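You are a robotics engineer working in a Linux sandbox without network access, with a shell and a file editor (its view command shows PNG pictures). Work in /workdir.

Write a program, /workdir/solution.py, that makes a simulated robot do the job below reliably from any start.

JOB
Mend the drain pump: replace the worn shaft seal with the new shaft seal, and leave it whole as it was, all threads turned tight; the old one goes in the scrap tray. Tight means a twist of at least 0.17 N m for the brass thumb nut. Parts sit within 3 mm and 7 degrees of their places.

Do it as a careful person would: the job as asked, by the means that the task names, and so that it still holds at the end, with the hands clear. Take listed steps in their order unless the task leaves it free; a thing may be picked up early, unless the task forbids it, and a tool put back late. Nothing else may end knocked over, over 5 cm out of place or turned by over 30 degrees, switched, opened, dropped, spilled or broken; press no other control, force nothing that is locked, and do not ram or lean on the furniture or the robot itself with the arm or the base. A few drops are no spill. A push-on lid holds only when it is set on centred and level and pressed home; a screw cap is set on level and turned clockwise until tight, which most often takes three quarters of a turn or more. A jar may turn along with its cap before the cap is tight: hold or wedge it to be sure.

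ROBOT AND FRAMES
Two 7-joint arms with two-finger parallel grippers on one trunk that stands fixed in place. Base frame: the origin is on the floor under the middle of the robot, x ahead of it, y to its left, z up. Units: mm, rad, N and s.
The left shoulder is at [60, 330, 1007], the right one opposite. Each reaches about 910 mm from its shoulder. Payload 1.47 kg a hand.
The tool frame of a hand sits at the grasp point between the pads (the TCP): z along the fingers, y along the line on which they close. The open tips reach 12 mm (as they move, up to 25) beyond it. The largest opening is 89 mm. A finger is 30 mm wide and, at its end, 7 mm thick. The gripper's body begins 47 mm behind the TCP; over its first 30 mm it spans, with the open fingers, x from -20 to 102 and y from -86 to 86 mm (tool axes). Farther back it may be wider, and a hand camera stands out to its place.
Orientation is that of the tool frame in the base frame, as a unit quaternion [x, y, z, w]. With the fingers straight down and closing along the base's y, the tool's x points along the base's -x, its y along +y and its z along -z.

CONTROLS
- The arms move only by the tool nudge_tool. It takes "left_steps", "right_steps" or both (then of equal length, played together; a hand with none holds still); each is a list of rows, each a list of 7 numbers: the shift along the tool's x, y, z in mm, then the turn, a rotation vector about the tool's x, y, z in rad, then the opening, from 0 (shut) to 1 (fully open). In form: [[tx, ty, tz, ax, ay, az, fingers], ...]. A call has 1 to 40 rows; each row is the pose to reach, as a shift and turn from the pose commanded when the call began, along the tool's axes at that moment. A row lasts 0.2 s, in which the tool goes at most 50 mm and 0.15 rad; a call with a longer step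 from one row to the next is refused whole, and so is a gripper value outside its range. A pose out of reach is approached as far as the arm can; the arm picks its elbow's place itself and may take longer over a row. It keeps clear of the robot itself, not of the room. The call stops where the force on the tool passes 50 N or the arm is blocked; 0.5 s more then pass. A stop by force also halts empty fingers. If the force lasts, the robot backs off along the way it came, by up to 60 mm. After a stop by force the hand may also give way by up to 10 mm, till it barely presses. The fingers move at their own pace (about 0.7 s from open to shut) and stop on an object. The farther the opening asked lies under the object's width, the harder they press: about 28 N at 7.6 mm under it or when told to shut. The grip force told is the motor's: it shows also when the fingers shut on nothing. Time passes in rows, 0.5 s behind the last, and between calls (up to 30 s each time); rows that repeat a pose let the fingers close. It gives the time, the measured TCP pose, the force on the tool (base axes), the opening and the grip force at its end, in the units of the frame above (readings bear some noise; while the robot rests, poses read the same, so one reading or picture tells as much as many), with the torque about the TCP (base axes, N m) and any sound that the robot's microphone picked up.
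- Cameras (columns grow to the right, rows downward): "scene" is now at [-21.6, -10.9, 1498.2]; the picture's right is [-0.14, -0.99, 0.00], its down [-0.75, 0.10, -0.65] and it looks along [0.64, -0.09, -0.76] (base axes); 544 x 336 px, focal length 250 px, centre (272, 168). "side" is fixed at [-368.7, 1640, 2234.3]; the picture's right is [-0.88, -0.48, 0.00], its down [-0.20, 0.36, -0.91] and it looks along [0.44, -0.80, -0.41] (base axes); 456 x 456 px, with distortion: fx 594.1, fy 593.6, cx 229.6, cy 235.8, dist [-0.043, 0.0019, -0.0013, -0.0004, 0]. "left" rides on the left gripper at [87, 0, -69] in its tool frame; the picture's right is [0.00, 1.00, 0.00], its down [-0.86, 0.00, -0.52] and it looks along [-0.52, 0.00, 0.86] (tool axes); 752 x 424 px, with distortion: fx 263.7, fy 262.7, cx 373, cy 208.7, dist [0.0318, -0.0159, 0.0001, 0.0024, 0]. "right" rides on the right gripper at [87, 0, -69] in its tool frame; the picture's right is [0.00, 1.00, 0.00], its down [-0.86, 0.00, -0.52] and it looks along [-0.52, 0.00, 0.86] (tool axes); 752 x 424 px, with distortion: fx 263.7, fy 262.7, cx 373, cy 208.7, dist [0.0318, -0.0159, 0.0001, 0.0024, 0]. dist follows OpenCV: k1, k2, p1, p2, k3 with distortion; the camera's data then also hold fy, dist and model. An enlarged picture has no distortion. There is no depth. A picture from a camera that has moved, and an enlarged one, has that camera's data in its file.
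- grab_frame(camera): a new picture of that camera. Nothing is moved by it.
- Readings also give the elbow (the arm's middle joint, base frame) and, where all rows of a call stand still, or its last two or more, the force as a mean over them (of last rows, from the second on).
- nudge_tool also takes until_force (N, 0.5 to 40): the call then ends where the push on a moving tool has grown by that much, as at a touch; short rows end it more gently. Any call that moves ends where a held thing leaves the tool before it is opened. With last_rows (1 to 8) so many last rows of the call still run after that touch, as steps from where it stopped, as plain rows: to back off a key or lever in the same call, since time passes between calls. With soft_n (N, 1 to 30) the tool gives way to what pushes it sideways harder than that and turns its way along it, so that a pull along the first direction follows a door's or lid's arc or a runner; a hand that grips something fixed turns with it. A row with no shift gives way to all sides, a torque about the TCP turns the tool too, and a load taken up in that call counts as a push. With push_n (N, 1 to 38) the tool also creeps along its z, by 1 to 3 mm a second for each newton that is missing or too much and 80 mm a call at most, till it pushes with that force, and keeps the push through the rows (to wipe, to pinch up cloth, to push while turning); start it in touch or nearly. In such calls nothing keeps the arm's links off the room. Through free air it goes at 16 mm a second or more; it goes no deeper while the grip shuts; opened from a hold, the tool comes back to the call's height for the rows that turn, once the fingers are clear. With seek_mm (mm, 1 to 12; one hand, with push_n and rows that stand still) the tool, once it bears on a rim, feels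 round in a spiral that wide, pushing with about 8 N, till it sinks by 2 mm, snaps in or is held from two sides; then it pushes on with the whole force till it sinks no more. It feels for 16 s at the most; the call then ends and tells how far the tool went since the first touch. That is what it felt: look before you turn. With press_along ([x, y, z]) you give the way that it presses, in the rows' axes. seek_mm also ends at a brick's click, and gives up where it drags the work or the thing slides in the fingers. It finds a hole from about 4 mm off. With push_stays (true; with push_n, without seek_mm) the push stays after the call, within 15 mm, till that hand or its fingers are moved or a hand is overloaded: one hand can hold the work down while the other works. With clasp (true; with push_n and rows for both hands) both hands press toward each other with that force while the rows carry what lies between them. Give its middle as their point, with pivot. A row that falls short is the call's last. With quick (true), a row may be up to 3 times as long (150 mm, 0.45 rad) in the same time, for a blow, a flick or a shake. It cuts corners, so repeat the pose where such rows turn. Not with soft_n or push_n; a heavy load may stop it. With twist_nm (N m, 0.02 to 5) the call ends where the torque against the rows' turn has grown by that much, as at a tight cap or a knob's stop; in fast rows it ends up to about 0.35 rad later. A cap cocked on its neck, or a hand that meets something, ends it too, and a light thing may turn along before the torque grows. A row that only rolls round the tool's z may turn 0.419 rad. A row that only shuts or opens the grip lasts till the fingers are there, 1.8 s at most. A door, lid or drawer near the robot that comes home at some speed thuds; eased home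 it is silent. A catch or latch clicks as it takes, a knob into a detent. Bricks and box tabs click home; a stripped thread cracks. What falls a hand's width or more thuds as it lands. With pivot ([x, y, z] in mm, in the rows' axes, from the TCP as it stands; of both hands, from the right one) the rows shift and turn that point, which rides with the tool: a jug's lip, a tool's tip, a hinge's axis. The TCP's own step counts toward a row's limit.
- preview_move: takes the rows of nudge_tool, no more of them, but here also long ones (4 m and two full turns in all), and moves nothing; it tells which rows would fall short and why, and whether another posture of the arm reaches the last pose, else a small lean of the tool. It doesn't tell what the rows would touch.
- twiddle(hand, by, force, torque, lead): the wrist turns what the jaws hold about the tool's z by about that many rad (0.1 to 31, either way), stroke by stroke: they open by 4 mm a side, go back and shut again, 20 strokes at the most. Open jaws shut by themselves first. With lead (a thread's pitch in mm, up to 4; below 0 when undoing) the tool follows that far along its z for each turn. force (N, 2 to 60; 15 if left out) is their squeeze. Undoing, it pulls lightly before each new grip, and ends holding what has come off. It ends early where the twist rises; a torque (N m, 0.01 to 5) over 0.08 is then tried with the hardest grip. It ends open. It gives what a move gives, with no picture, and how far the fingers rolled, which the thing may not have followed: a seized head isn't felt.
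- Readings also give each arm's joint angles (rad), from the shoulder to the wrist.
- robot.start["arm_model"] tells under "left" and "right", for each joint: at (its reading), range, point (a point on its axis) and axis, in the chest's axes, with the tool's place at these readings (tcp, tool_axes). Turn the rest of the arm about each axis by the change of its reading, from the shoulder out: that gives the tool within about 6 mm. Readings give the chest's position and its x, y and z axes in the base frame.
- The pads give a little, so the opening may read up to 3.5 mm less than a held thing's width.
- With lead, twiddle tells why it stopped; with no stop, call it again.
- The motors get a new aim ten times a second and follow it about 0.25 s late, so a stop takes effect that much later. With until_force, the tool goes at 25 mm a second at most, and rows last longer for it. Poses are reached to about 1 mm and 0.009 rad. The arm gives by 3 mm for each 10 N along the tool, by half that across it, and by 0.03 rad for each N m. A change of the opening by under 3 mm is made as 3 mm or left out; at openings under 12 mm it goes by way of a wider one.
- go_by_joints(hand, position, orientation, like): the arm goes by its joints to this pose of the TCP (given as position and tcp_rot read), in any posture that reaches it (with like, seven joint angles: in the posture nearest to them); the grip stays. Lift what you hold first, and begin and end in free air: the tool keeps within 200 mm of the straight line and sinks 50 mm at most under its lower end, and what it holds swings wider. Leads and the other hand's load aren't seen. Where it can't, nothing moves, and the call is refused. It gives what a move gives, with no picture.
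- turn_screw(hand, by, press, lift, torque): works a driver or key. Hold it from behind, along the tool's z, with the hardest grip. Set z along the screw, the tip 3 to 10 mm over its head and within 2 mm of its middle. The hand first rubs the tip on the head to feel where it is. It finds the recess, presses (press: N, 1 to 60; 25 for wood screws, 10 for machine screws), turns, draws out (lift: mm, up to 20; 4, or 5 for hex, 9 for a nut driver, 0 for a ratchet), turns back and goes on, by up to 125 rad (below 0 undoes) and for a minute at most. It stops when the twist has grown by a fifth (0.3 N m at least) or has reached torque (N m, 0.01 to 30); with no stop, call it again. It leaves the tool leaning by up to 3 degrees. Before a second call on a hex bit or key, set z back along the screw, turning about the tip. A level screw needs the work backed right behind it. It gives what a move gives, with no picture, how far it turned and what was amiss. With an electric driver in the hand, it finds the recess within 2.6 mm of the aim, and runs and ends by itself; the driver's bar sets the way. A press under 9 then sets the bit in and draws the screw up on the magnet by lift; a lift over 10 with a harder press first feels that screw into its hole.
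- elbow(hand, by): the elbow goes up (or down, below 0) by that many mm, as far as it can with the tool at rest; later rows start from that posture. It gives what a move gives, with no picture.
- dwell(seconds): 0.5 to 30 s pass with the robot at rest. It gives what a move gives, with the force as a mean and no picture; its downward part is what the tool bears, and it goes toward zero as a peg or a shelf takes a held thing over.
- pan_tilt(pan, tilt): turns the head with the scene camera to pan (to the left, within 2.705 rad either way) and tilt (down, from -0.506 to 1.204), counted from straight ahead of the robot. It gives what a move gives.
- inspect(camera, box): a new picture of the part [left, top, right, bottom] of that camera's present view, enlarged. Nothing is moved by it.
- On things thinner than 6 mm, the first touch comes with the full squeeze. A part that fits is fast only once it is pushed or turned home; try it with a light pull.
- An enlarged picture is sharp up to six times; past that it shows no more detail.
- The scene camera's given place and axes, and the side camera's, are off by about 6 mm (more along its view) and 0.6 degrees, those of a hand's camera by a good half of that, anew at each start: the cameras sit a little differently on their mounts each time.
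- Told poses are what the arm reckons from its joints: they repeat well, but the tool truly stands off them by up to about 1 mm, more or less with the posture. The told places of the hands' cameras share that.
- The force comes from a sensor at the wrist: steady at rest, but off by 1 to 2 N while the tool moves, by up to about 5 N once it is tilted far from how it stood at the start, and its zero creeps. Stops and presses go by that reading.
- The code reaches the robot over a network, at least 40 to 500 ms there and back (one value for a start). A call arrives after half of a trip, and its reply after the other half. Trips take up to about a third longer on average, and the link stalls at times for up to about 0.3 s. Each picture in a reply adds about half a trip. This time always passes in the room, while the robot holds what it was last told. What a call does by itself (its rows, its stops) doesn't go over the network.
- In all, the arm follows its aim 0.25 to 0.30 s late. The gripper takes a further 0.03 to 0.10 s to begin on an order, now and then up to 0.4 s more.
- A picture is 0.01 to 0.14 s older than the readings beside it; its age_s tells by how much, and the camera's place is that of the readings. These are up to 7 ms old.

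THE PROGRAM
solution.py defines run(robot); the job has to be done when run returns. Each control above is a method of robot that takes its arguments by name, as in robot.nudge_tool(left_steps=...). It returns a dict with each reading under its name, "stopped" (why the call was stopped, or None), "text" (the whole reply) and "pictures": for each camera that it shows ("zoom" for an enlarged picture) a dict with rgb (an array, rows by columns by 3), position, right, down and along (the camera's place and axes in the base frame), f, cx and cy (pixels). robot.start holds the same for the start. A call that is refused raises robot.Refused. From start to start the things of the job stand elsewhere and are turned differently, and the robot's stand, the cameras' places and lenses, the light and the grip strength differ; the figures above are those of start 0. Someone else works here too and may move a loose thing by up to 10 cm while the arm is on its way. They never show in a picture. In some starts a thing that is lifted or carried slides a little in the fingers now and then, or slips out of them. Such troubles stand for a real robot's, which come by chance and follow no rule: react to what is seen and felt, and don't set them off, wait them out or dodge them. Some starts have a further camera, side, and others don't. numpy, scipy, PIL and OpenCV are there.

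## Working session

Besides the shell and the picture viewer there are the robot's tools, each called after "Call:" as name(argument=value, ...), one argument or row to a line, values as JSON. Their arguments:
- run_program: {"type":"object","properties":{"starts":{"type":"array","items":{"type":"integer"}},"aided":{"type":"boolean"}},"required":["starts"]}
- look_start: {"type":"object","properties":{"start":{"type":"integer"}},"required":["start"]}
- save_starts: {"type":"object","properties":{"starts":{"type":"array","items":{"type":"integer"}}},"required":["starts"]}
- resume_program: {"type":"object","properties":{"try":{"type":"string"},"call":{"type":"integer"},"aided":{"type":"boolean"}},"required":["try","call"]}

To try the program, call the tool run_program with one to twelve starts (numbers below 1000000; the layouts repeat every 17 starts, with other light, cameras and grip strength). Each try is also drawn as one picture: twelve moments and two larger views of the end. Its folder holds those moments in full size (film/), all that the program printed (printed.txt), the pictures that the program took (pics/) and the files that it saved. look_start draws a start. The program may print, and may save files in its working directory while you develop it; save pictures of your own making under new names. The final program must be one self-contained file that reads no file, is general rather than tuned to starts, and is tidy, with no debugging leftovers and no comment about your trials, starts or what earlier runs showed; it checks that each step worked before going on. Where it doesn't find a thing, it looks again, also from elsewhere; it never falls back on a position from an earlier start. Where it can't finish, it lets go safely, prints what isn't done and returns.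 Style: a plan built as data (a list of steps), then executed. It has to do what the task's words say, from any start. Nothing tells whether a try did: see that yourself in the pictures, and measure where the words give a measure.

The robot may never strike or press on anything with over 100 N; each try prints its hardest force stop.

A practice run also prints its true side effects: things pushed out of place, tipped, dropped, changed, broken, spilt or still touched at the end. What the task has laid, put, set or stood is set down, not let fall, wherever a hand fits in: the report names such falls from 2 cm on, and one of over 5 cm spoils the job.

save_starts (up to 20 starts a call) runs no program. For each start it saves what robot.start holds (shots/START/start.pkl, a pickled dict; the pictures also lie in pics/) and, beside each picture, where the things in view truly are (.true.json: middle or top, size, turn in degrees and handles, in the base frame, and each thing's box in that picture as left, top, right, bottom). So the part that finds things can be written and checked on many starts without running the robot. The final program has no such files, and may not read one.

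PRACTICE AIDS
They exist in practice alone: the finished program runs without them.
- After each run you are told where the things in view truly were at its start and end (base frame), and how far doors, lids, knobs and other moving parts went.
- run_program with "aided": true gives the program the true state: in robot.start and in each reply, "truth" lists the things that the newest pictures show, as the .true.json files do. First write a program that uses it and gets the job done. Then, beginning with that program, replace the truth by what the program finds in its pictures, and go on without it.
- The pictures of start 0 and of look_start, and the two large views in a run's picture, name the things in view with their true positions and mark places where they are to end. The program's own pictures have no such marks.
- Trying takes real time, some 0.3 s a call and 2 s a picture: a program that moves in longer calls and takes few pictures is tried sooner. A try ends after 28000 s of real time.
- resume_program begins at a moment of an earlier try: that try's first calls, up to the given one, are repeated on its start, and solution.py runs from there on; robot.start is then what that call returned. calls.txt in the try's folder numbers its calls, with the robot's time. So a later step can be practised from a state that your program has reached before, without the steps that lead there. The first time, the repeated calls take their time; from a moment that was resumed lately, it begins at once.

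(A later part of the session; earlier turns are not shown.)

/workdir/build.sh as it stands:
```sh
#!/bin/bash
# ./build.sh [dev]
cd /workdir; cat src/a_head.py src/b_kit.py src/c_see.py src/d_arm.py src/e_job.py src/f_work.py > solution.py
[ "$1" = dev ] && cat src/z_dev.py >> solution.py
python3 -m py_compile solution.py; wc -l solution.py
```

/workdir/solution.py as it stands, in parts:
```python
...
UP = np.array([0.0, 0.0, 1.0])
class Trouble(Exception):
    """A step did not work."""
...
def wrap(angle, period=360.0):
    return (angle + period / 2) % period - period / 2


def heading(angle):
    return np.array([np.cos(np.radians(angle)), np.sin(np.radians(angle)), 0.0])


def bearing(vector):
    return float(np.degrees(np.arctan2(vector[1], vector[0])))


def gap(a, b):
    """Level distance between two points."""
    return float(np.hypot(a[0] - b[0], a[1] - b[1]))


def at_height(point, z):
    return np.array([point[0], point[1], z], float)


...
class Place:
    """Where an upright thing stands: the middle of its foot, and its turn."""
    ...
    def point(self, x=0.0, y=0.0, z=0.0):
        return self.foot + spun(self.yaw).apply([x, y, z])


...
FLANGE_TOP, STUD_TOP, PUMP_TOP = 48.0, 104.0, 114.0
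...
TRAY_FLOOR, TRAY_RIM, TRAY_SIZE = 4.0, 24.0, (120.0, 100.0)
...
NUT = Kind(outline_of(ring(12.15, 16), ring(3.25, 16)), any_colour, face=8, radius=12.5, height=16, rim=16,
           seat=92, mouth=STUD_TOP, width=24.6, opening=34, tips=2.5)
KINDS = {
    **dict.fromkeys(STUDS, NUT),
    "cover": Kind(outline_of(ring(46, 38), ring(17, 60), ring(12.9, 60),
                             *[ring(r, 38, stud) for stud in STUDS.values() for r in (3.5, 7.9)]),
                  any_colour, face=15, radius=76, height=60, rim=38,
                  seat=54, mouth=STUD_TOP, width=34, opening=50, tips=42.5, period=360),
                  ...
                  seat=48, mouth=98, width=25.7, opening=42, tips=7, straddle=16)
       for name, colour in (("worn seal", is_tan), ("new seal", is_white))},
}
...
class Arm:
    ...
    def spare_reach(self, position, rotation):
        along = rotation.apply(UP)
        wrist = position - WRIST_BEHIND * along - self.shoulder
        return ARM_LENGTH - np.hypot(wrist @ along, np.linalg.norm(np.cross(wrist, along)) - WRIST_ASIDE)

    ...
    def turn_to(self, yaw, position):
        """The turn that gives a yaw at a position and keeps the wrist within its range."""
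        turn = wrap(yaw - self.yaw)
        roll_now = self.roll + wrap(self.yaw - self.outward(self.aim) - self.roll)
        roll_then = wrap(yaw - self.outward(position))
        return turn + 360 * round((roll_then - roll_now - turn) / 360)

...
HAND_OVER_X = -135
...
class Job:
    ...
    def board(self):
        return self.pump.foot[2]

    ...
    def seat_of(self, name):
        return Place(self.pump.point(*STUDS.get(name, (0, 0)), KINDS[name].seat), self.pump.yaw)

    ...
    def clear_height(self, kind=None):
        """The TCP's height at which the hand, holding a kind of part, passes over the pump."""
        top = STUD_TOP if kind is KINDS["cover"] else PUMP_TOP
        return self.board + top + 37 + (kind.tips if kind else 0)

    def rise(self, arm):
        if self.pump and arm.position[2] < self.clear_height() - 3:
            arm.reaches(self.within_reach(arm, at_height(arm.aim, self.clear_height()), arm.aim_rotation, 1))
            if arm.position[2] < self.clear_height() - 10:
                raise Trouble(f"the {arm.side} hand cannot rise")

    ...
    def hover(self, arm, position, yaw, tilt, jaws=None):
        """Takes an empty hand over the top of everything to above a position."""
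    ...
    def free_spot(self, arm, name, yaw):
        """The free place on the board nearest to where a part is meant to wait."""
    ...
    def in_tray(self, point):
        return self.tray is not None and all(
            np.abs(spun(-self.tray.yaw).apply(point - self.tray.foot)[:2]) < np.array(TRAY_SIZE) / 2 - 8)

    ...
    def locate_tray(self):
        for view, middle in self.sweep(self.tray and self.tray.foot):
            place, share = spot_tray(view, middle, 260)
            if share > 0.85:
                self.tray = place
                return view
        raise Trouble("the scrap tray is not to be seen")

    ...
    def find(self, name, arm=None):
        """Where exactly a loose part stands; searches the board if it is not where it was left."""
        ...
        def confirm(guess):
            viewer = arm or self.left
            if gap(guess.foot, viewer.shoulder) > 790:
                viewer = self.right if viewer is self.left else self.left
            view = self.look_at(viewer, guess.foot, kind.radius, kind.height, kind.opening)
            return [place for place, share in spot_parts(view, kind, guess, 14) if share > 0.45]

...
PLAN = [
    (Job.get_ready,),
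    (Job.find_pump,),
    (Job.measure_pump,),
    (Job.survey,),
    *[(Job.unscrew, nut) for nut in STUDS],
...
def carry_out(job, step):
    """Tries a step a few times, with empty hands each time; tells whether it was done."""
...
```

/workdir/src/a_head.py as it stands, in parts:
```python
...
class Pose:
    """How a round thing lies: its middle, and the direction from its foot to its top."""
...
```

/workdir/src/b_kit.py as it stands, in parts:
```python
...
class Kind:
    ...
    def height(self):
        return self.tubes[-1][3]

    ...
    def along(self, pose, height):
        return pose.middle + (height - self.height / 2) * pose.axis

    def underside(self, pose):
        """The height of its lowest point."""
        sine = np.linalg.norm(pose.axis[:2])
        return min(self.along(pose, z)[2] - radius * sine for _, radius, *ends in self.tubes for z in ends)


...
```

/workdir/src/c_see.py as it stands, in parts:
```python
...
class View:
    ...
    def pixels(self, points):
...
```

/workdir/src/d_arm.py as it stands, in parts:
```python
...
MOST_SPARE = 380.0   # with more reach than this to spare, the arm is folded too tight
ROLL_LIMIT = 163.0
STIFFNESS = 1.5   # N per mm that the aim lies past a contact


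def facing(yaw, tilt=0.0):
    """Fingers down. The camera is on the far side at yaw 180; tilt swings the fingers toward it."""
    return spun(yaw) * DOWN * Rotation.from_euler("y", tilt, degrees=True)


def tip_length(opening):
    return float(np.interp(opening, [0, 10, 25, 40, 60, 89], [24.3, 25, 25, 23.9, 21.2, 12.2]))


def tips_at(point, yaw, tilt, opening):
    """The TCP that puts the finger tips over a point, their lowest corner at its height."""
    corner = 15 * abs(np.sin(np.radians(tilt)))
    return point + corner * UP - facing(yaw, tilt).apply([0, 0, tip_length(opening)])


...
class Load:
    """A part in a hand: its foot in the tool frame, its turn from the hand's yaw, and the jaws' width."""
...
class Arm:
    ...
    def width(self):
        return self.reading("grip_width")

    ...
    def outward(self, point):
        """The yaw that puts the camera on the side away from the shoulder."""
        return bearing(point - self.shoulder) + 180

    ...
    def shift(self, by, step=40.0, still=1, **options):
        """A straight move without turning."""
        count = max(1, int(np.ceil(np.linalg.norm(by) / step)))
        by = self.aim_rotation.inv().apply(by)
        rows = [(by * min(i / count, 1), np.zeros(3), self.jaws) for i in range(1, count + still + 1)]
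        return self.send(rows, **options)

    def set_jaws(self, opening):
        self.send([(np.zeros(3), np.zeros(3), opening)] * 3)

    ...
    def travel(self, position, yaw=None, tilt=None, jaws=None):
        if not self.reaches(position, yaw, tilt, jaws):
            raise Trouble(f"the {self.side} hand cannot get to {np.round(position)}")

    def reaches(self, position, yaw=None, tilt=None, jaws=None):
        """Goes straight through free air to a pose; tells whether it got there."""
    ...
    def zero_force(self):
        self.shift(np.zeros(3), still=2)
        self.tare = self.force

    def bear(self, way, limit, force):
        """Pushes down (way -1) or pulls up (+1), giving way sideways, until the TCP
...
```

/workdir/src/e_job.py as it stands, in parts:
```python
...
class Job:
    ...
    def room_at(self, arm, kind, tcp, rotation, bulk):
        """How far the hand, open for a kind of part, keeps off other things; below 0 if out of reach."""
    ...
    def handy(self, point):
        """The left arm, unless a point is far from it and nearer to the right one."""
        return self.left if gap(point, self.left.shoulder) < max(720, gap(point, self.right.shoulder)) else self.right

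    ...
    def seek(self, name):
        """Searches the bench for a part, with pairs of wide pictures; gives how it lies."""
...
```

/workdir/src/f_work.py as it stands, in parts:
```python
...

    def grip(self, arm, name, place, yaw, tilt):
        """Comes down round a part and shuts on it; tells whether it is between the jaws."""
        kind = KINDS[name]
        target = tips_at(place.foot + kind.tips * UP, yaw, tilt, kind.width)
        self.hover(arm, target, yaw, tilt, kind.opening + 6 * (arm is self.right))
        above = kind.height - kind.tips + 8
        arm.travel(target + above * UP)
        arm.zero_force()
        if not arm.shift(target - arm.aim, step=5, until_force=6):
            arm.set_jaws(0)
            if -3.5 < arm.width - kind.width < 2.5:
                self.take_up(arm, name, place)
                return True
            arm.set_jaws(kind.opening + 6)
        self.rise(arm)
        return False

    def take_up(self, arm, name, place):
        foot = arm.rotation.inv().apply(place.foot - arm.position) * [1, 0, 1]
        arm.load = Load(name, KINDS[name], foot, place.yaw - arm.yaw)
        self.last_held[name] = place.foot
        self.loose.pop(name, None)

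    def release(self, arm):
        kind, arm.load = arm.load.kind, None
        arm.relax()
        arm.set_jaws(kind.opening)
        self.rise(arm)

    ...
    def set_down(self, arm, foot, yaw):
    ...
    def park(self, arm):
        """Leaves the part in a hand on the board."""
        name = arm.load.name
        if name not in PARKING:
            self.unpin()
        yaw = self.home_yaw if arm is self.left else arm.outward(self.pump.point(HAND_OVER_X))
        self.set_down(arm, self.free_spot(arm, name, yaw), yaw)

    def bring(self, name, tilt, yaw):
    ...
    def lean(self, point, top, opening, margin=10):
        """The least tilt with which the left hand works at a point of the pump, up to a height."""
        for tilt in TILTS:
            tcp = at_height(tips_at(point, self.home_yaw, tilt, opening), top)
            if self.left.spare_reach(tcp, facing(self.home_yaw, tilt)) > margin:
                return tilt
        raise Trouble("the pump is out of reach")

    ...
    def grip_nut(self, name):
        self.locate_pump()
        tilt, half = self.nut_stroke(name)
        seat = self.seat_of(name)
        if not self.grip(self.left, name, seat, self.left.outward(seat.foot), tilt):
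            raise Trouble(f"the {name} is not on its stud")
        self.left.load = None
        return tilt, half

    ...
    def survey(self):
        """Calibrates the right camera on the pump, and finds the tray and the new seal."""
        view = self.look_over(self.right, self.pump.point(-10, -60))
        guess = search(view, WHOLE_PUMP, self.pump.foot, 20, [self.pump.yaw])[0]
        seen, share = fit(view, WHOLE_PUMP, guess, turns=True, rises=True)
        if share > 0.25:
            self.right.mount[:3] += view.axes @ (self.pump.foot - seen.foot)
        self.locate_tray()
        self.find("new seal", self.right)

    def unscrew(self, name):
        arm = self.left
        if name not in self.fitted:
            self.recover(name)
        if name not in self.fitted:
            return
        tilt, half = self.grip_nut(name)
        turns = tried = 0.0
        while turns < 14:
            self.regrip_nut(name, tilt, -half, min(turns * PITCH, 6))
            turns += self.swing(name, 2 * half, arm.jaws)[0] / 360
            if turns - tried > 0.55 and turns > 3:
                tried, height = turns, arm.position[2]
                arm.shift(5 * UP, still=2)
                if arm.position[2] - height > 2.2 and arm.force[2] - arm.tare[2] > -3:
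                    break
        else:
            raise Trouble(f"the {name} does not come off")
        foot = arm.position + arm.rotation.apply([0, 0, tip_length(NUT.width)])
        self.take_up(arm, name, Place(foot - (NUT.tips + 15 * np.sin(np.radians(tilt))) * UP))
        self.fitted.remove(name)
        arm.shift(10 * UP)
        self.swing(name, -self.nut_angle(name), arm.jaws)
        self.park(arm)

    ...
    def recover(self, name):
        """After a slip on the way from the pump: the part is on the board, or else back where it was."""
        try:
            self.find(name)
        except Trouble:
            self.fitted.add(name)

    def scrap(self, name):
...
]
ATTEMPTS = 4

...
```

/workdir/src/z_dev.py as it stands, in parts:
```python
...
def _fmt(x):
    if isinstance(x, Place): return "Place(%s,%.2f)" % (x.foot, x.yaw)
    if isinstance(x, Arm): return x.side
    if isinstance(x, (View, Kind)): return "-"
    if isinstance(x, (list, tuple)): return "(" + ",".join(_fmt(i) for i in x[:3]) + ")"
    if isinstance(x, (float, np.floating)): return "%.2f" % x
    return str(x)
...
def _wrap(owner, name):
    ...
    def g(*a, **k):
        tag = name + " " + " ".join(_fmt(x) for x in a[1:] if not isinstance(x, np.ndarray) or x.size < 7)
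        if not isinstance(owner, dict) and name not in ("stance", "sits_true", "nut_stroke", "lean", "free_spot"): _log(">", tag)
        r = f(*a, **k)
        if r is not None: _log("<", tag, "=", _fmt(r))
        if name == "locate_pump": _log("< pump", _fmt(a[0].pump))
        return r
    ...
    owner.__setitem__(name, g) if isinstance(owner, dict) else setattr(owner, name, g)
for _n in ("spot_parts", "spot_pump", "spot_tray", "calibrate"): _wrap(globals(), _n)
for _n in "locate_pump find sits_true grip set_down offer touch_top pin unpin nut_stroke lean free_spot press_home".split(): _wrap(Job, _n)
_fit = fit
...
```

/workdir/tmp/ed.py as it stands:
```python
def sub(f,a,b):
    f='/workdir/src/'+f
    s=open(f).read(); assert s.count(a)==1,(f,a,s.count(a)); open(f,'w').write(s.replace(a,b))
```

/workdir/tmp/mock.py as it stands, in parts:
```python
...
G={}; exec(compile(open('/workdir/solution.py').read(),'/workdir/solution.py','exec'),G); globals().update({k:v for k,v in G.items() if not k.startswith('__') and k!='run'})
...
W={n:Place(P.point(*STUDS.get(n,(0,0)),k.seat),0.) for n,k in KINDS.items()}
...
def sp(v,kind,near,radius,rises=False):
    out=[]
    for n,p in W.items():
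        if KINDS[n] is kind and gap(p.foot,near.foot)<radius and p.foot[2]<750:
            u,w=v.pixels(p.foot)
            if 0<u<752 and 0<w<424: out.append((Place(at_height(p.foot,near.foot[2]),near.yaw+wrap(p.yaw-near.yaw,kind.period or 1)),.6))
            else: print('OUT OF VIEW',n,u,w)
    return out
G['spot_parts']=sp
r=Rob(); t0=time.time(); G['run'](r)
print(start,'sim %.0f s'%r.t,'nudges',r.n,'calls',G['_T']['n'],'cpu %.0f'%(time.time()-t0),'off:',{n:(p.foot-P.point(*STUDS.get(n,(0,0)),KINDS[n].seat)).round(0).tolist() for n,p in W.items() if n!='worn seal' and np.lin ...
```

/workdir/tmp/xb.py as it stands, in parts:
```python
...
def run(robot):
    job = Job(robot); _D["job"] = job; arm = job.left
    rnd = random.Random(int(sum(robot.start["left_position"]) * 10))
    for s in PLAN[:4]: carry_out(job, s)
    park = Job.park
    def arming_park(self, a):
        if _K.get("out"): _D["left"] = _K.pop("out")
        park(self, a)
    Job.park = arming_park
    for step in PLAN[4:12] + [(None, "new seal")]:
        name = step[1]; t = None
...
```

```bash
cd /workdir/tmp && cat > p37.py <<'EOF'
from ed import sub
sub('f_work.py','''    def grip(self, arm, name, place, yaw, tilt):
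        """Comes down round a part and shuts on it; tells whether it is between the jaws."""
        kind = KINDS[name]
        target = tips_at(place.foot + kind.tips * UP, yaw, tilt, kind.width)
        self.hover(arm, target, yaw, tilt, kind.opening + 6 * (arm is self.right))
        above = kind.height - kind.tips + 8
        arm.travel(target + above * UP)
        arm.zero_force()
        if not arm.shift(target - arm.aim, step=5, until_force=6):
            arm.set_jaws(0)
            if -3.5 < arm.width - kind.width < 2.5:
                self.take_up(arm, name, place)
                return True
            arm.set_jaws(kind.opening + 6)
        self.rise(arm)
        return False

    def take_up(self, arm, name, place):
        foot = arm.rotation.inv().apply(place.foot - arm.position) * [1, 0, 1]
        arm.load = Load(name, KINDS[name], foot, place.yaw - arm.yaw)
        self.last_held[name] = place.foot
        self.loose.pop(name, None)
''','''    def shut_on(self, arm, kind, target, yaw, tilt, width):
        """Comes down round a part and shuts on it; tells whether the jaws stop at its width."""
        self.hover(arm, target, yaw, tilt, kind.opening + 6 * (arm is self.right))
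        arm.travel(target + (kind.height - kind.tips + 8 + abs(tilt) / 6) * UP)
        arm.zero_force()
        if not arm.shift(target - arm.aim, step=5, until_force=6):
            arm.set_jaws(0)
            if -3.5 < arm.width - width < 2.5:
                return True
            arm.set_jaws(kind.opening + 6)
        self.rise(arm)
        return False

    def grip(self, arm, name, place, yaw, tilt):
        """Takes hold of an upright part; tells whether it has it."""
        kind = KINDS[name]
        target = tips_at(place.foot + kind.tips * UP, yaw, tilt, kind.width)
        if self.shut_on(arm, kind, target, yaw, tilt, kind.width):
            self.take_up(arm, name, place)
        return arm.load is not None

    def grip_in_place(self, name, yaw, tilt):
        self.last_seen[name] = self.seat_of(name).foot
        if not self.grip(self.left, name, self.seat_of(name), yaw, tilt):
            self.fitted.discard(name)
            raise Trouble(f"the {name} is not between the jaws")
        self.fitted.add(name)

    def take_up(self, arm, name, place):
        foot = arm.rotation.inv().apply(place.foot - arm.position) * [1, 0, 1]
        arm.load = Load(name, KINDS[name], foot, place.yaw - arm.yaw, arm.width)
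        self.loose.pop(name, None)
''')
sub('f_work.py','''        self.set_down(arm, self.free_spot(arm, name, yaw), yaw)
''','''        self.set_down(arm, *self.free_spot(arm, name, [[(yaw, arm.tilt)]]))

    def best_hold(self, arm, name, pose):
        """The best way to take a part as it lies: the yaw, the tilt and how deep it goes between the tips."""
        kind, bulk, options = KINDS[name], self.bulk(name), []
        waist, floor = kind.along(pose, kind.waist), min(self.board, kind.underside(pose) + 2)
        flanged = kind.girth > kind.width / 2 + 2
        for yaw, tilt, depth in product(bearing(pose.axis) + np.arange(0, 360, 15), STEEP_TILTS, (3, 7)):
            rotation, twist = facing(yaw, tilt), abs(wrap(yaw - arm.outward(waist)))
            axis = rotation.inv().apply(pose.axis)
            square = abs(axis[1]) < 0.15 or (abs(axis[1]) > 0.98 and kind.height > kind.girth)
            fits = axis[2] < -0.99 and depth < 4 if flanged else square
            if fits and twist < 150 and waist[2] - tip_sag(tilt, depth) > floor + 1:
                room = self.room_at(arm, kind, waist - rotation.apply([0, 0, tip_length(kind.width) - depth]),
                                    rotation, bulk)
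                if room > 0.5:
                    cost = righting(axis)[1].lean / 10 + (abs(tilt) + twist / 2) / 50 + max(0, 5 - room) - depth / 4
                    options.append((cost, yaw, tilt, depth))
        if not options:
            raise Trouble(f"the {name} lies where the fingers cannot get at it")
        return min(options)[1:]

    def stand_up(self, name, pose):
        """Takes a part as it lies, turns it as far toward upright as the hand can, and sets it on the board."""
        kind, arm = KINDS[name], self.handy(pose.middle)
        yaw, tilt, depth = self.best_hold(arm, name, pose)
        axis = facing(yaw, tilt).inv().apply(pose.axis)
        endwise, (end_tilt, landed) = abs(axis[1]) > 0.5, righting(axis)
        yaws = arm.outward(self.pump.point(HAND_OVER_X)) + np.array([0, 45, -45, 90, -90])
        again = [STEEP_TILTS[0], STEEP_TILTS[-1]] if landed.lean > 25 else []
        spot, end_yaw = self.free_spot(arm, name, [[(y + 90 * endwise, end_tilt), *product([y], again)] for y in yaws])
        waist = np.array([0, 0, tip_length(kind.width) - depth])
        target = kind.along(pose, kind.waist) - facing(yaw, tilt).apply(waist)
        if not self.shut_on(arm, kind, target, yaw, tilt, kind.height if endwise else kind.width):
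            return
        sag = max(tip_sag(end_tilt, depth), kind.along(landed, kind.waist)[2] - kind.underside(landed))
        arm.load = Load(name, kind, waist - sag * facing(0, end_tilt).inv().apply(UP), 0.0, arm.width)
        on_pump = gap(pose.middle, self.pump.foot) < 66
        if arm.bear(+1, target[2] + (self.board + STUD_TOP - kind.underside(pose)) * on_pump + 5, 12):
            self.release(arm)
            if gap(pose.middle, self.seat_of(name).foot) < 5:
                self.fitted.add(name)
            raise Trouble(f"the {name} is stuck")
        top = max(self.clear_height(kind) + 10, arm.aim[2])
        arm.reaches(at_height(arm.aim, top))
        arm.travel(at_height(spot - facing(end_yaw, end_tilt).apply(arm.load.foot), top), end_yaw, end_tilt)
        self.set_down(arm, spot, end_yaw)
        del self.loose[name]
''')
sub('d_arm.py','''def tips_at(point, yaw, tilt, opening):
    """The TCP that puts the finger tips over a point, their lowest corner at its height."""
    corner = 15 * abs(np.sin(np.radians(tilt)))
    return point + corner * UP - facing(yaw, tilt).apply([0, 0, tip_length(opening)])
''','''def tip_sag(tilt, depth=0.0):
    """How far the fingers' lowest corner is under a point that lies depth inside their tips."""
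    return 15 * abs(np.sin(np.radians(tilt))) + depth * np.cos(np.radians(tilt))


def tips_at(point, yaw, tilt, opening):
    """The TCP that puts the finger tips over a point, their lowest corner at its height."""
    return point + tip_sag(tilt) * UP - facing(yaw, tilt).apply([0, 0, tip_length(opening)])


def righting(axis):
    """For a part's axis in the tool frame: the tilt that stands it up best, and how it then lies."""
    tilt = np.clip(np.degrees(np.arctan2(axis[0], -axis[2])), STEEP_TILTS[0], STEEP_TILTS[-1])
    return tilt, Pose(np.zeros(3), facing(0, tilt).apply(axis))
''')
sub('d_arm.py','''ROLL_LIMIT = 163.0
''','''ROLL_LIMIT = 163.0
STEEP_TILTS = range(-30, 61, 10)   # all that the hand can tilt close to the board
''')
sub('f_work.py','''        seat = self.seat_of(name)
        if not self.grip(self.left, name, seat, self.left.outward(seat.foot), tilt):
            raise Trouble(f"the {name} is not on its stud")
        self.left.load = None
''','''        self.grip_in_place(name, self.left.outward(self.seat_of(name).foot), tilt)
        self.left.load = None
''')
sub('f_work.py','''        seat = self.seat_of(name)
        if not self.grip(arm, name, seat, self.home_yaw, self.lean(seat.foot, self.clear_height(kind), kind.width)):
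            raise Trouble(f"the {name} could not be gripped")
''','''        self.grip_in_place(name, self.home_yaw, self.lean(self.seat_of(name).foot, self.clear_height(kind), kind.width))
''')
sub('f_work.py','''        self.take_up(arm, name, Place(foot - (NUT.tips + 15 * np.sin(np.radians(tilt))) * UP))''','''        self.take_up(arm, name, Place(foot - (NUT.tips + tip_sag(tilt)) * UP))''')
sub('f_work.py','''        """After a slip on the way from the pump: the part is on the board, or else back where it was."""
        try:
            self.find(name)
        except Trouble:
            self.fitted.add(name)
''','''        """After a slip on the way from the pump: the part lies loose, or else it is back where it was."""
        try:
            self.find(name)
        except Missing:
            self.fitted.add(name)

    def is_scrapped(self, name):
        self.locate_tray()
        if not self.confirm(name):
            middle = self.seek(name).middle
            if self.in_tray(middle):
                self.loose[name] = Place(at_height(middle, self.board + TRAY_FLOOR))
        return name in self.loose and self.in_tray(self.loose[name].foot)
''')
sub('f_work.py','''        kind = KINDS[name]
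        if self.in_tray((self.loose.get(name) or self.find(name)).foot):
            return
        self.locate_tray()
        floor''','''        if self.is_scrapped(name):
            return
        floor''')
sub('f_work.py','''        self.locate_tray()
        if not self.in_tray(self.find(name, arm).foot):
''','''        if not self.is_scrapped(name):
''')
sub('f_work.py','ATTEMPTS = 4','ATTEMPTS = 6')
sub('z_dev.py','''("spot_parts", "spot_pump", "spot_tray", "calibrate")''','''("spot_upright", "spot_pose", "sightings", "spot_pump", "spot_tray", "calibrate")''')
sub('z_dev.py','''"locate_pump find sits_true''','''"locate_pump find seek examine best_hold stand_up sits_true''')
sub('z_dev.py','''    if isinstance(x, Arm): return x.side
''','''    if isinstance(x, Arm): return x.side
    if isinstance(x, Pose): return "Pose(%s,lean %.0f to %.0f)" % (x.middle, x.lean, bearing(x.axis))
''')
sub('z_dev.py','''"nut_stroke", "lean", "free_spot"): _log''','''"nut_stroke", "lean", "free_spot", "best_hold"): _log''')
sub('z_dev.py','''for i in x[:3]) + ")"''','''for i in x[:3]) + ",..%d" % len(x) * (len(x) > 3) + ")"''')
EOF
python3 p37.py && cd .. && ./build.sh dev && grep -n "Slipped\|last_held" src/*.py; python3 -m pyflakes solution.py 2>&1 | head; awk 'length>120' src/[a-f]*.py
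```

```text
1646 solution.py
python3.13: No module named pyflakes
```

```bash
cd /workdir/tmp && python3 - <<'EOF'
s=open('mock.py').read()
s=s.replace("G['spot_parts']=sp\n",'''def up(v,kind,near):
    r=sp(v,kind,near,14); return r[0] if r else (near,0.)
G['spot_upright']=up
G['sightings']=lambda vs,kind,near:sorted([p.point(z=kind.height/2) for n,p in W.items() if KINDS[n] is kind and all(0<v.pixels(p.foot)[0]<752 and 0<v.pixels(p.foot)[1]<424 for v in vs)],key=lambda q:gap(q,near))
G['spot_pose']=lambda vs,kind,m:(Pose(m,UP),.8)
''')
open('mock.py','w').write(s)
EOF
for i in 0 1 2 3 5 8 11 14; do python3 mock.py $i 2>&1 | tail -4; done; python3 mock.py 4 2 5 2>&1 | tail
```

```text
The pump is mended.
0 sim 1450 s nudges 784 calls 889 cpu 3 off: {} worn-tray [-0. -0.  4.]
The pump is mended.
1 sim 1439 s nudges 794 calls 897 cpu 3 off: {} worn-tray [-0. -0.  4.]
The pump is mended.
2 sim 1538 s nudges 866 calls 971 cpu 3 off: {} worn-tray [ 0. -0.  4.]
The pump is mended.
3 sim 1344 s nudges 708 calls 811 cpu 2 off: {} worn-tray [ 0. -0.  4.]
The pump is mended.
5 sim 1346 s nudges 709 calls 812 cpu 2 off: {} worn-tray [-0. -0.  4.]
The pump is mended.
8 sim 1346 s nudges 708 calls 811 cpu 2 off: {} worn-tray [-0.  0.  4.]
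The pump is mended.
11 sim 1345 s nudges 708 calls 811 cpu 2 off: {} worn-tray [0. 0. 4.]
The pump is mended.
14 sim 1345 s nudges 708 calls 811 cpu 2 off: {} worn-tray [-0.  0.  4.]
SLIP back plate
put on back plate: the back plate slipped out of the fingers
SLIP cap
put on cap: the cap slipped out of the fingers
The pump is mended.
4 sim 1419 s nudges 741 calls 868 cpu 3 off: {} worn-tray [0. 0. 4.]
```

```bash
cd /workdir && cat > tmp/xc.py <<'EOF'

def run(robot):
    job = Job(robot)
    for s in PLAN[:4]: carry_out(job, s)
    print("seal", job.loose.get("new seal"), "t", _T["t"], "calls", _T["n"])
    if abs(robot.start["left_position"][0] - 415.3) > 0.5 or abs(robot.start["left_position"][1] - 204.4) > .5: return
    out = open("preview.txt", "w")
    for arm in (job.left, job.right):
        job.hover(arm, job.pump.point(-120, 0), job.home_yaw if arm is job.left else arm.outward(job.pump.point(-120, 0)), 0)
        for radius in (400, 460, 520, 580, 640, 700):
            p = at_height(arm.shoulder + radius * heading(-25 if arm is job.left else 25), job.board + 25)
            for tilt in (-30, 30, 60):
                line = []
                for turn in (-135, -90, -45, 0, 45, 90, 135):
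                    yaw = arm.outward(p) + turn; top = at_height(p, job.clear_height()); t = arm.turn_to(yaw, top)
                    poses = [(arm.aim + s * (top - arm.aim), facing(arm.yaw + s * t, s * tilt)) for s in np.linspace(0, 1, 9)[1:]] + [(p, facing(yaw, tilt))]
                    back = arm.aim_rotation.inv()
                    rows = [[*map(float, back.apply(q - arm.aim)), *map(float, (back * r).as_rotvec()), 0.5] for q, r in poses]
                    sp = [arm.spare_reach(q, facing(yaw, tilt)) for q in (top, p)]
                    if min(sp) < 0: continue
                    try: r = robot.preview_move(**{arm.side + "_steps": rows})["text"]
                    except robot.Refused as e: r = "REF " + str(e)
                    print(arm.side, radius, tilt, turn, "spare %.0f %.0f" % tuple(sp), r.replace("\n", " | ")[:330], file=out, flush=True)
EOF
./build.sh dev && cat tmp/xc.py >> solution.py
```

```text
1646 solution.py
```

Call:
run_program(
  starts=[0,1,2,5,9,13],
  aided=true,
)

```text
start 0: the program ran to its end; ended at 87 s after 263 calls; force stops 0; side effects: none; picture: runs/021_start0/film.png
truly, at the start (base frame, mm): new shaft seal middle [709.0, -82.0, 748.0], turned -113.0 degrees; back plate middle [665.0, 30.0, 798.0], turned -90.0 degrees; pump cover middle [661.0, 30.0, 824.0], turned -90.0 degrees; brass thumb nut middle [720.0, 30.0, 840.0], turned -90.0 degrees; brass thumb nut middle [642.0, 80.0, 840.0], turned -90.0 degrees; brass thumb nut middle [642.0, -20.0, 840.0], turned -90.0 degrees; scrap tray top [519.0, -139.0, 744.0], turned -40.0 degrees; scrap tray middle [519.0, -139.0, 752.0], turned -40.0 degrees; pump kit board middle [620.0, 30.0, 735.0], turned -90.0 degrees; pump motor middle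 [665.0, 30.0, 792.0], turned -90.0 degrees
truly, at the end (base frame, mm): new shaft seal middle [709.0, -82.0, 748.0], turned -113.0 degrees; back plate middle [665.0, 30.0, 798.0], turned -90.0 degrees; impeller middle [665.0, 30.0, 818.0], turned -90.0 degrees; pump cover middle [661.0, 30.0, 824.0], turned -90.0 degrees; impeller cap middle [665.0, 30.0, 835.0], turned -90.0 degrees; brass thumb nut middle [720.0, 30.0, 840.0], turned -90.0 degrees; brass thumb nut middle [642.0, 80.0, 840.0], turned -90.0 degrees; brass thumb nut middle [642.0, -20.0, 840.0], turned -90.0 degrees; scrap tray top [519.0, -139.0, 744.0], turned -40.0 degrees; pump kit board middle [620.0, 30.0, 735.0], turned -90.0 degrees; pump motor middle [665.0, 30.0, 792.0], turned -90.0 degrees; scrap tray middle [519.0, -139.0, 752.0], turned -40.0 degrees; leaflet middle [927.0, 98.0, 863.0], turned -91.0 degrees
seal Place(foot=array([709.13, -82.25, 740.1 ]), yaw=np.float64(0.0)) t 57.6 calls 44

start 1: the program ran to its end; ended at 73 s after 47 calls; force stops 0; side effects: none; picture: runs/021_start1/film.png
truly, at the start (base frame, mm): new shaft seal middle [612.0, 18.0, 748.0], turned 170.0 degrees; back plate middle [715.0, 130.0, 798.0], turned -90.0 degrees; pump cover middle [711.0, 130.0, 824.0], turned -90.0 degrees; brass thumb nut middle [770.0, 130.0, 840.0], turned -90.0 degrees; brass thumb nut middle [692.0, 180.0, 840.0], turned -90.0 degrees; brass thumb nut middle [692.0, 80.0, 840.0], turned -90.0 degrees; scrap tray top [760.0, -115.0, 744.0], turned -90.0 degrees; scrap tray middle [760.0, -115.0, 752.0], turned -90.0 degrees
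truly, at the end (base frame, mm): new shaft seal middle [612.0, 18.0, 748.0], turned 170.0 degrees; pump cover middle [711.0, 130.0, 824.0], turned -90.0 degrees; brass thumb nut middle [770.0, 130.0, 840.0], turned -90.0 degrees; brass thumb nut middle [692.0, 180.0, 840.0], turned -90.0 degrees; brass thumb nut middle [692.0, 80.0, 840.0], turned -90.0 degrees; scrap tray top [760.0, -115.0, 744.0], turned -90.0 degrees; pump kit board middle [670.0, 130.0, 735.0], turned -90.0 degrees; pump motor middle [715.0, 130.0, 792.0], turned -90.0 degrees; scrap tray middle [760.0, -115.0, 752.0], turned -90.0 degrees; leaflet middle [1004.0, 89.0, 863.0], turned -90.0 degrees
seal Place(foot=array([612.22,  19.45, 739.8 ]), yaw=np.float64(0.0)) t 72.7 calls 47

start 2: the program ran to its end; ended at 57 s after 42 calls; force stops 0; side effects: none; picture: runs/021_start2/film.png
truly, at the start (base frame, mm): new shaft seal middle [577.0, -270.0, 748.0], turned -101.0 degrees; back plate middle [665.0, -20.0, 798.0], turned -90.0 degrees; pump cover middle [660.0, -20.0, 824.0], turned -90.0 degrees; brass thumb nut middle [720.0, -20.0, 840.0], turned -90.0 degrees; brass thumb nut middle [642.0, 30.0, 840.0], turned -90.0 degrees; brass thumb nut middle [642.0, -70.0, 840.0], turned -90.0 degrees; scrap tray top [710.0, -265.0, 744.0], turned -90.0 degrees; pump kit board middle [620.0, -20.0, 735.0], turned -90.0 degrees; pump motor middle [665.0, -20.0, 792.0], turned -90.0 degrees
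truly, at the end (base frame, mm): new shaft seal middle [577.0, -270.0, 748.0], turned -101.0 degrees; back plate middle [665.0, -20.0, 798.0], turned -90.0 degrees; pump cover middle [661.0, -20.0, 824.0], turned -90.0 degrees; impeller cap middle [665.0, -20.0, 835.0], turned -90.0 degrees; brass thumb nut middle [720.0, -20.0, 840.0], turned -90.0 degrees; brass thumb nut middle [642.0, 30.0, 840.0], turned -90.0 degrees; brass thumb nut middle [642.0, -70.0, 840.0], turned -90.0 degrees; scrap tray top [710.0, -265.0, 744.0], turned -90.0 degrees; scrap tray middle [710.0, -265.0, 752.0], turned -90.0 degrees; pump kit board middle [620.0, -20.0, 735.0], turned -90.0 degrees; pump motor middle [665.0, -20.0, 792.0], turned -90.0 degrees
seal Place(foot=array([ 577.3 , -269.69,  740.1 ]), yaw=np.float64(0.0)) t 56.4 calls 42

start 5: the program ran to its end; ended at 126 s after 84 calls; force stops 0; side effects: none; picture: runs/021_start5/film.png
truly, at the start (base frame, mm): new shaft seal middle [475.0, -71.0, 748.0], turned -133.0 degrees; back plate middle [665.0, 130.0, 798.0], turned -90.0 degrees; pump cover middle [661.0, 130.0, 824.0], turned -90.0 degrees; brass thumb nut middle [720.0, 130.0, 840.0], turned -90.0 degrees; brass thumb nut middle [642.0, 180.0, 840.0], turned -90.0 degrees; brass thumb nut middle [642.0, 80.0, 840.0], turned -90.0 degrees; scrap tray top [646.0, -65.0, 744.0], turned -74.0 degrees; pump kit board middle [620.0, 130.0, 735.0], turned -90.0 degrees; pump motor middle [665.0, 130.0, 792.0], turned -90.0 degrees; scrap tray middle [646.0, -65.0, 752.0], turned -74.0 degrees
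truly, at the end (base frame, mm): new shaft seal middle [475.0, -71.0, 748.0], turned -133.0 degrees; pump cover middle [661.0, 130.0, 824.0], turned -90.0 degrees; brass thumb nut middle [720.0, 130.0, 840.0], turned -90.0 degrees; brass thumb nut middle [642.0, 180.0, 840.0], turned -90.0 degrees; brass thumb nut middle [642.0, 80.0, 840.0], turned -90.0 degrees; scrap tray top [646.0, -65.0, 744.0], turned -74.0 degrees; scrap tray middle [646.0, -65.0, 752.0], turned -74.0 degrees; pump kit board middle [620.0, 130.0, 735.0], turned -90.0 degrees; pump motor middle [665.0, 130.0, 792.0], turned -90.0 degrees
survey: the new seal lies where the fingers cannot get at it
seal Place(foot=array([475.62, -70.78, 740.9 ]), yaw=np.float64(0.0)) t 125.8 calls 84

start 9: the program ran to its end; ended at 66 s after 44 calls; force stops 0; side effects: none; picture: runs/021_start9/film.png
truly, at the start (base frame, mm): new shaft seal middle [571.0, 19.0, 748.0], turned 105.0 degrees; back plate middle [715.0, 80.0, 798.0], turned -90.0 degrees; pump cover middle [711.0, 80.0, 824.0], turned -90.0 degrees; brass thumb nut middle [770.0, 80.0, 840.0], turned -90.0 degrees; brass thumb nut middle [692.0, 130.0, 840.0], turned -90.0 degrees; brass thumb nut middle [692.0, 30.0, 840.0], turned -90.0 degrees; scrap tray top [710.0, -113.0, 744.0], turned 63.0 degrees; scrap tray middle [710.0, -113.0, 752.0], turned 63.0 degrees; pump kit board middle [670.0, 80.0, 735.0], turned -90.0 degrees
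truly, at the end (base frame, mm): new shaft seal middle [571.0, 19.0, 748.0], turned 105.0 degrees; pump cover middle [711.0, 80.0, 824.0], turned -90.0 degrees; scrap tray top [710.0, -113.0, 744.0], turned 63.0 degrees; pump kit board middle [670.0, 80.0, 735.0], turned -90.0 degrees; pump motor middle [715.0, 80.0, 792.0], turned -90.0 degrees; scrap tray middle [710.0, -113.0, 752.0], turned 63.0 degrees
seal Place(foot=array([568.53,  18.47, 736.8 ]), yaw=np.float64(0.0)) t 65.7 calls 44

start 13: the program ran to its end; ended at 69 s after 46 calls; force stops 0; side effects: none; picture: runs/021_start13/film.png
truly, at the start (base frame, mm): new shaft seal middle [728.0, 6.0, 748.0], turned -95.0 degrees; back plate middle [715.0, 130.0, 798.0], turned -90.0 degrees; pump cover middle [711.0, 130.0, 824.0], turned -90.0 degrees; brass thumb nut middle [770.0, 130.0, 840.0], turned -90.0 degrees; brass thumb nut middle [692.0, 180.0, 840.0], turned -90.0 degrees; brass thumb nut middle [692.0, 80.0, 840.0], turned -90.0 degrees; scrap tray top [625.0, -92.0, 744.0], turned -96.0 degrees; scrap tray middle [625.0, -92.0, 752.0], turned -96.0 degrees; pump kit board middle [670.0, 130.0, 735.0], turned -90.0 degrees
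truly, at the end (base frame, mm): new shaft seal middle [728.0, 6.0, 748.0], turned -95.0 degrees; back plate middle [715.0, 130.0, 798.0], turned -90.0 degrees; pump cover middle [711.0, 130.0, 824.0], turned -90.0 degrees; impeller cap middle [715.0, 130.0, 835.0], turned -90.0 degrees; brass thumb nut middle [770.0, 130.0, 840.0], turned -90.0 degrees; brass thumb nut middle [692.0, 180.0, 840.0], turned -90.0 degrees; brass thumb nut middle [692.0, 80.0, 840.0], turned -90.0 degrees; scrap tray top [625.0, -92.0, 744.0], turned -96.0 degrees; scrap tray middle [625.0, -92.0, 752.0], turned -96.0 degrees; pump motor middle [715.0, 130.0, 792.0], turned -90.0 degrees; pump kit board middle [670.0, 130.0, 735.0], turned -90.0 degrees; leaflet middle [958.0, 46.0, 863.0], turned -89.0 degrees
seal Place(foot=array([727.17,   6.37, 739.9 ]), yaw=np.float64(0.0)) t 68.2 calls 46
```

```bash
cd /workdir && head -c 2500 runs/021_start0/preview.txt; echo; wc -l runs/021_start0/preview.txt; for s in 0 1 2 5 9 13; do echo == $s; grep -E "< (spot_pose|spot_upright|seek|best_hold|fit survey)|> examine|TROUBLE|stand_up" runs/021_start$s/log.txt | cut -c1-220; done
```

```text
left 400 -30 -135 spare 386 394 every row is in reach
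left 400 -30 -90 spare 289 305 every row is in reach
left 400 -30 -45 spare 204 223 every row is in reach
left 400 -30 0 spare 171 191 every row is in reach
left 400 -30 45 spare 204 223 every row is in reach
left 400 -30 90 spare 289 305 every row is in reach
left 400 -30 135 spare 386 394 every row is in reach
left 400 30 -135 spare 204 223 every row is in reach
left 400 30 -90 spare 289 305 every row is in reach
left 400 30 -45 spare 386 394 every row is in reach
left 400 30 0 spare 430 428 every row is in reach
left 400 30 45 spare 386 394 every row is in reach
left 400 30 90 spare 289 305 every row is in reach
left 400 30 135 spare 204 223 every row is in reach
left 400 60 -135 spare 123 121 every row is in reach
left 400 60 -90 spare 263 253 every row is in reach
left 400 60 -45 spare 432 403 every row is in reach
left 400 60 0 spare 490 419 every row is in reach
left 400 60 45 spare 432 403 every row is in reach
left 400 60 90 spare 263 253 every row is in reach
left 400 60 135 spare 123 121 every row is in reach
left 460 -30 -135 spare 330 336 every row is in reach
left 460 -30 -90 spare 234 247 every row is in reach
left 460 -30 -45 spare 148 164 every row is in reach
left 460 -30 0 spare 114 131 every row is in reach
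left 460 -30 45 spare 148 164 every row is in reach
left 460 -30 90 spare 234 247 every row is in reach
left 460 -30 135 spare 330 336 every row is in reach
left 460 30 -135 spare 148 164 every row is in reach
left 460 30 -90 spare 234 247 every row is in reach
left 460 30 -45 spare 330 336 every row is in reach
left 460 30 0 spare 372 370 every row is in reach
left 460 30 45 spare 330 336 every row is in reach
left 460 30 90 spare 234 247 every row is in reach
left 460 30 135 spare 148 164 every row is in reach
left 460 60 -135 spare 67 65 every row is in reach
left 460 60 -90 spare 211 201 every row is in reach
left 460 60 -45 spare 377 352 every row is in reach
left 460 60 0 spare 433 371 every row is in reach
left 460 60 45 spare 377 352 every row is in reach
left 460 60 90 spare 211 201 every row is in reach
left 460 60 135 spare 67 65 every row is in reach
left 520 -30 -135 spare 272 277 every row is in reach
left 520 -30 -90 spare 178 189 every row is in reach
left 520 -30 -45 spare 90 105 every row is in reach
left 520 -30 0 spare 55 71 every row is in reach
left 520 -30 45 spare 90 105 every row is in reach
left 520 -30 90 spare 178 189 every row is in reach
left 520 -30 
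214 runs/021_start0/preview.txt
== 0
   43.5 < fit survey from Place([664.06  28.7  740.1 ],-0.06) by [ 0.45  0.49 -1.  ] -0.27 share 0.40
   48.1 > examine new seal [710.4  -82.23 755.53]
   54.2 < spot_pose - [709.67 -81.56 756.81] = (Pose([709.4  -81.77 750.94],lean 2 to -11),0.73)
   54.2 < seek new seal = Pose([709.4  -81.77 750.94],lean 2 to -11)
   57.6 < spot_upright - Place([709.07 -81.7  740.1 ],-0.06) = (Place([709.13 -82.25 740.1 ],0.00),0.85)
== 1
   48.9 < fit survey from Place([717.53 132.57 739.8 ],0.28) by [-0.4  -0.61  2.26] -0.68 share 0.38
   54.3 > examine new seal [612.26  20.68 753.87]
   64.8 < spot_pose - [613.42  19.11 751.29] = (Pose([612.07  20.45 747.64],lean 12 to -47),0.79)
   64.8 < seek new seal = Pose([612.07  20.45 747.64],lean 12 to -47)
   72.7 < spot_upright - Place([610.98  21.64 739.8 ],0.28) = (Place([612.22  19.45 739.8 ],0.00),0.87)
== 2
   42.6 < fit survey from Place([664.87 -21.18 740.1 ],0.05) by [ 1.17  0.85 -3.14] 0.19 share 0.41
   47.1 > examine new seal [ 577.43 -270.77  757.52]
   53.2 < spot_pose - [ 576.9  -269.97  753.36] = (Pose([ 575.38 -269.67  747.02],lean 12 to -22),0.75)
   53.2 < seek new seal = Pose([ 575.38 -269.67  747.02],lean 12 to -22)
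   56.4 < spot_upright - Place([ 573.89 -269.05  740.1 ],0.05) = (Place([ 577.3  -269.69  740.1 ],0.00),0.92)
== 5
   44.8 < fit survey from Place([666.17 132.51 740.9 ],-0.28) by [ 0.5   0.81 -0.01] 0.02 share 0.44
   49.7 > examine new seal [608.34 102.24 821.31]
   59.5 < spot_pose - [608.34 102.24 821.31] = (Pose([610.59 101.54 825.89],lean 66 to 90),0.63)
   59.5 < seek new seal = Pose([610.59 101.54 825.89],lean 66 to 90)
   59.5 > stand_up new seal Pose([610.59 101.54 825.89],lean 66 to 90)
   59.5 TROUBLE Trouble('the new seal lies where the fingers cannot get at it') at [('survey', 1360), ('find', 1060), ('stand_up', 1165), ('best_hold', 1159)]
   66.8 < fit survey from Place([665.17 129.51 740.9 ],-0.28) by [ 0.13 -0.25 -0.21] 0.06 share 0.47
   75.5 > examine new seal [453.5   79.27 716.4 ]
   91.2 < spot_pose - [453.5   79.27 716.4 ] = (Pose([457.68  80.87 727.59],lean 84 to 179),0.61)
   91.2 < seek new seal = Pose([457.68  80.87 727.59],lean 84 to 179)
   91.2 > stand_up new seal Pose([457.68  80.87 727.59],lean 84 to 179)
   91.2 < best_hold left new seal Pose([457.68  80.87 727.59],lean 84 to 179) = (359.26,-30,3)
  110.6 > examine new seal [474.04 -71.54 755.68]
  117.2 < spot_pose - [474.04 -71.54 755.68] = (Pose([474.56 -71.14 748.52],lean 4 to -56),0.83)
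  117.2 < seek new seal = Pose([474.56 -71.14 748.52],lean 4 to -56)
  125.8 < spot_upright - Place([474.26 -70.72 740.9 ],-0.28) = (Place([475.62 -70.78 740.9 ],0.00),0.96)
== 9
   43.8 < fit survey from Place([714.74  80.23 736.8 ],0.12) by [-1.11 -0.53  3.11] 0.02 share 0.40
   48.5 > examine new seal [569.6   18.69 753.67]
   58.0 < spot_pose - [570.73  19.12 740.07] = (Pose([568.62  19.85 743.17],lean 5 to -40),0.85)
   58.0 < seek new seal = Pose([568.62  19.85 743.17],lean 5 to -40)
   65.7 < spot_upright - Place([568.07  20.3  736.8 ],0.12) = (Place([568.53  18.47 736.8 ],0.00),0.90)
== 13
   44.5 < fit survey from Place([722.65 131.7  739.9 ],-0.27) by [-1.69 -1.56  4.35] -0.10 share 0.50
   49.1 > examine new seal [728.43   5.35 754.83]
   60.2 < spot_pose - [727.95   5.28 753.92] = (Pose([727.34   5.42 747.72],lean 3 to -28),0.87)
   60.2 < seek new seal = Pose([727.34   5.42 747.72],lean 3 to -28)
   68.2 < spot_upright - Place([726.96   5.62 739.9 ],-0.27) = (Place([727.17   6.37 739.9 ],0.00),0.94)
```

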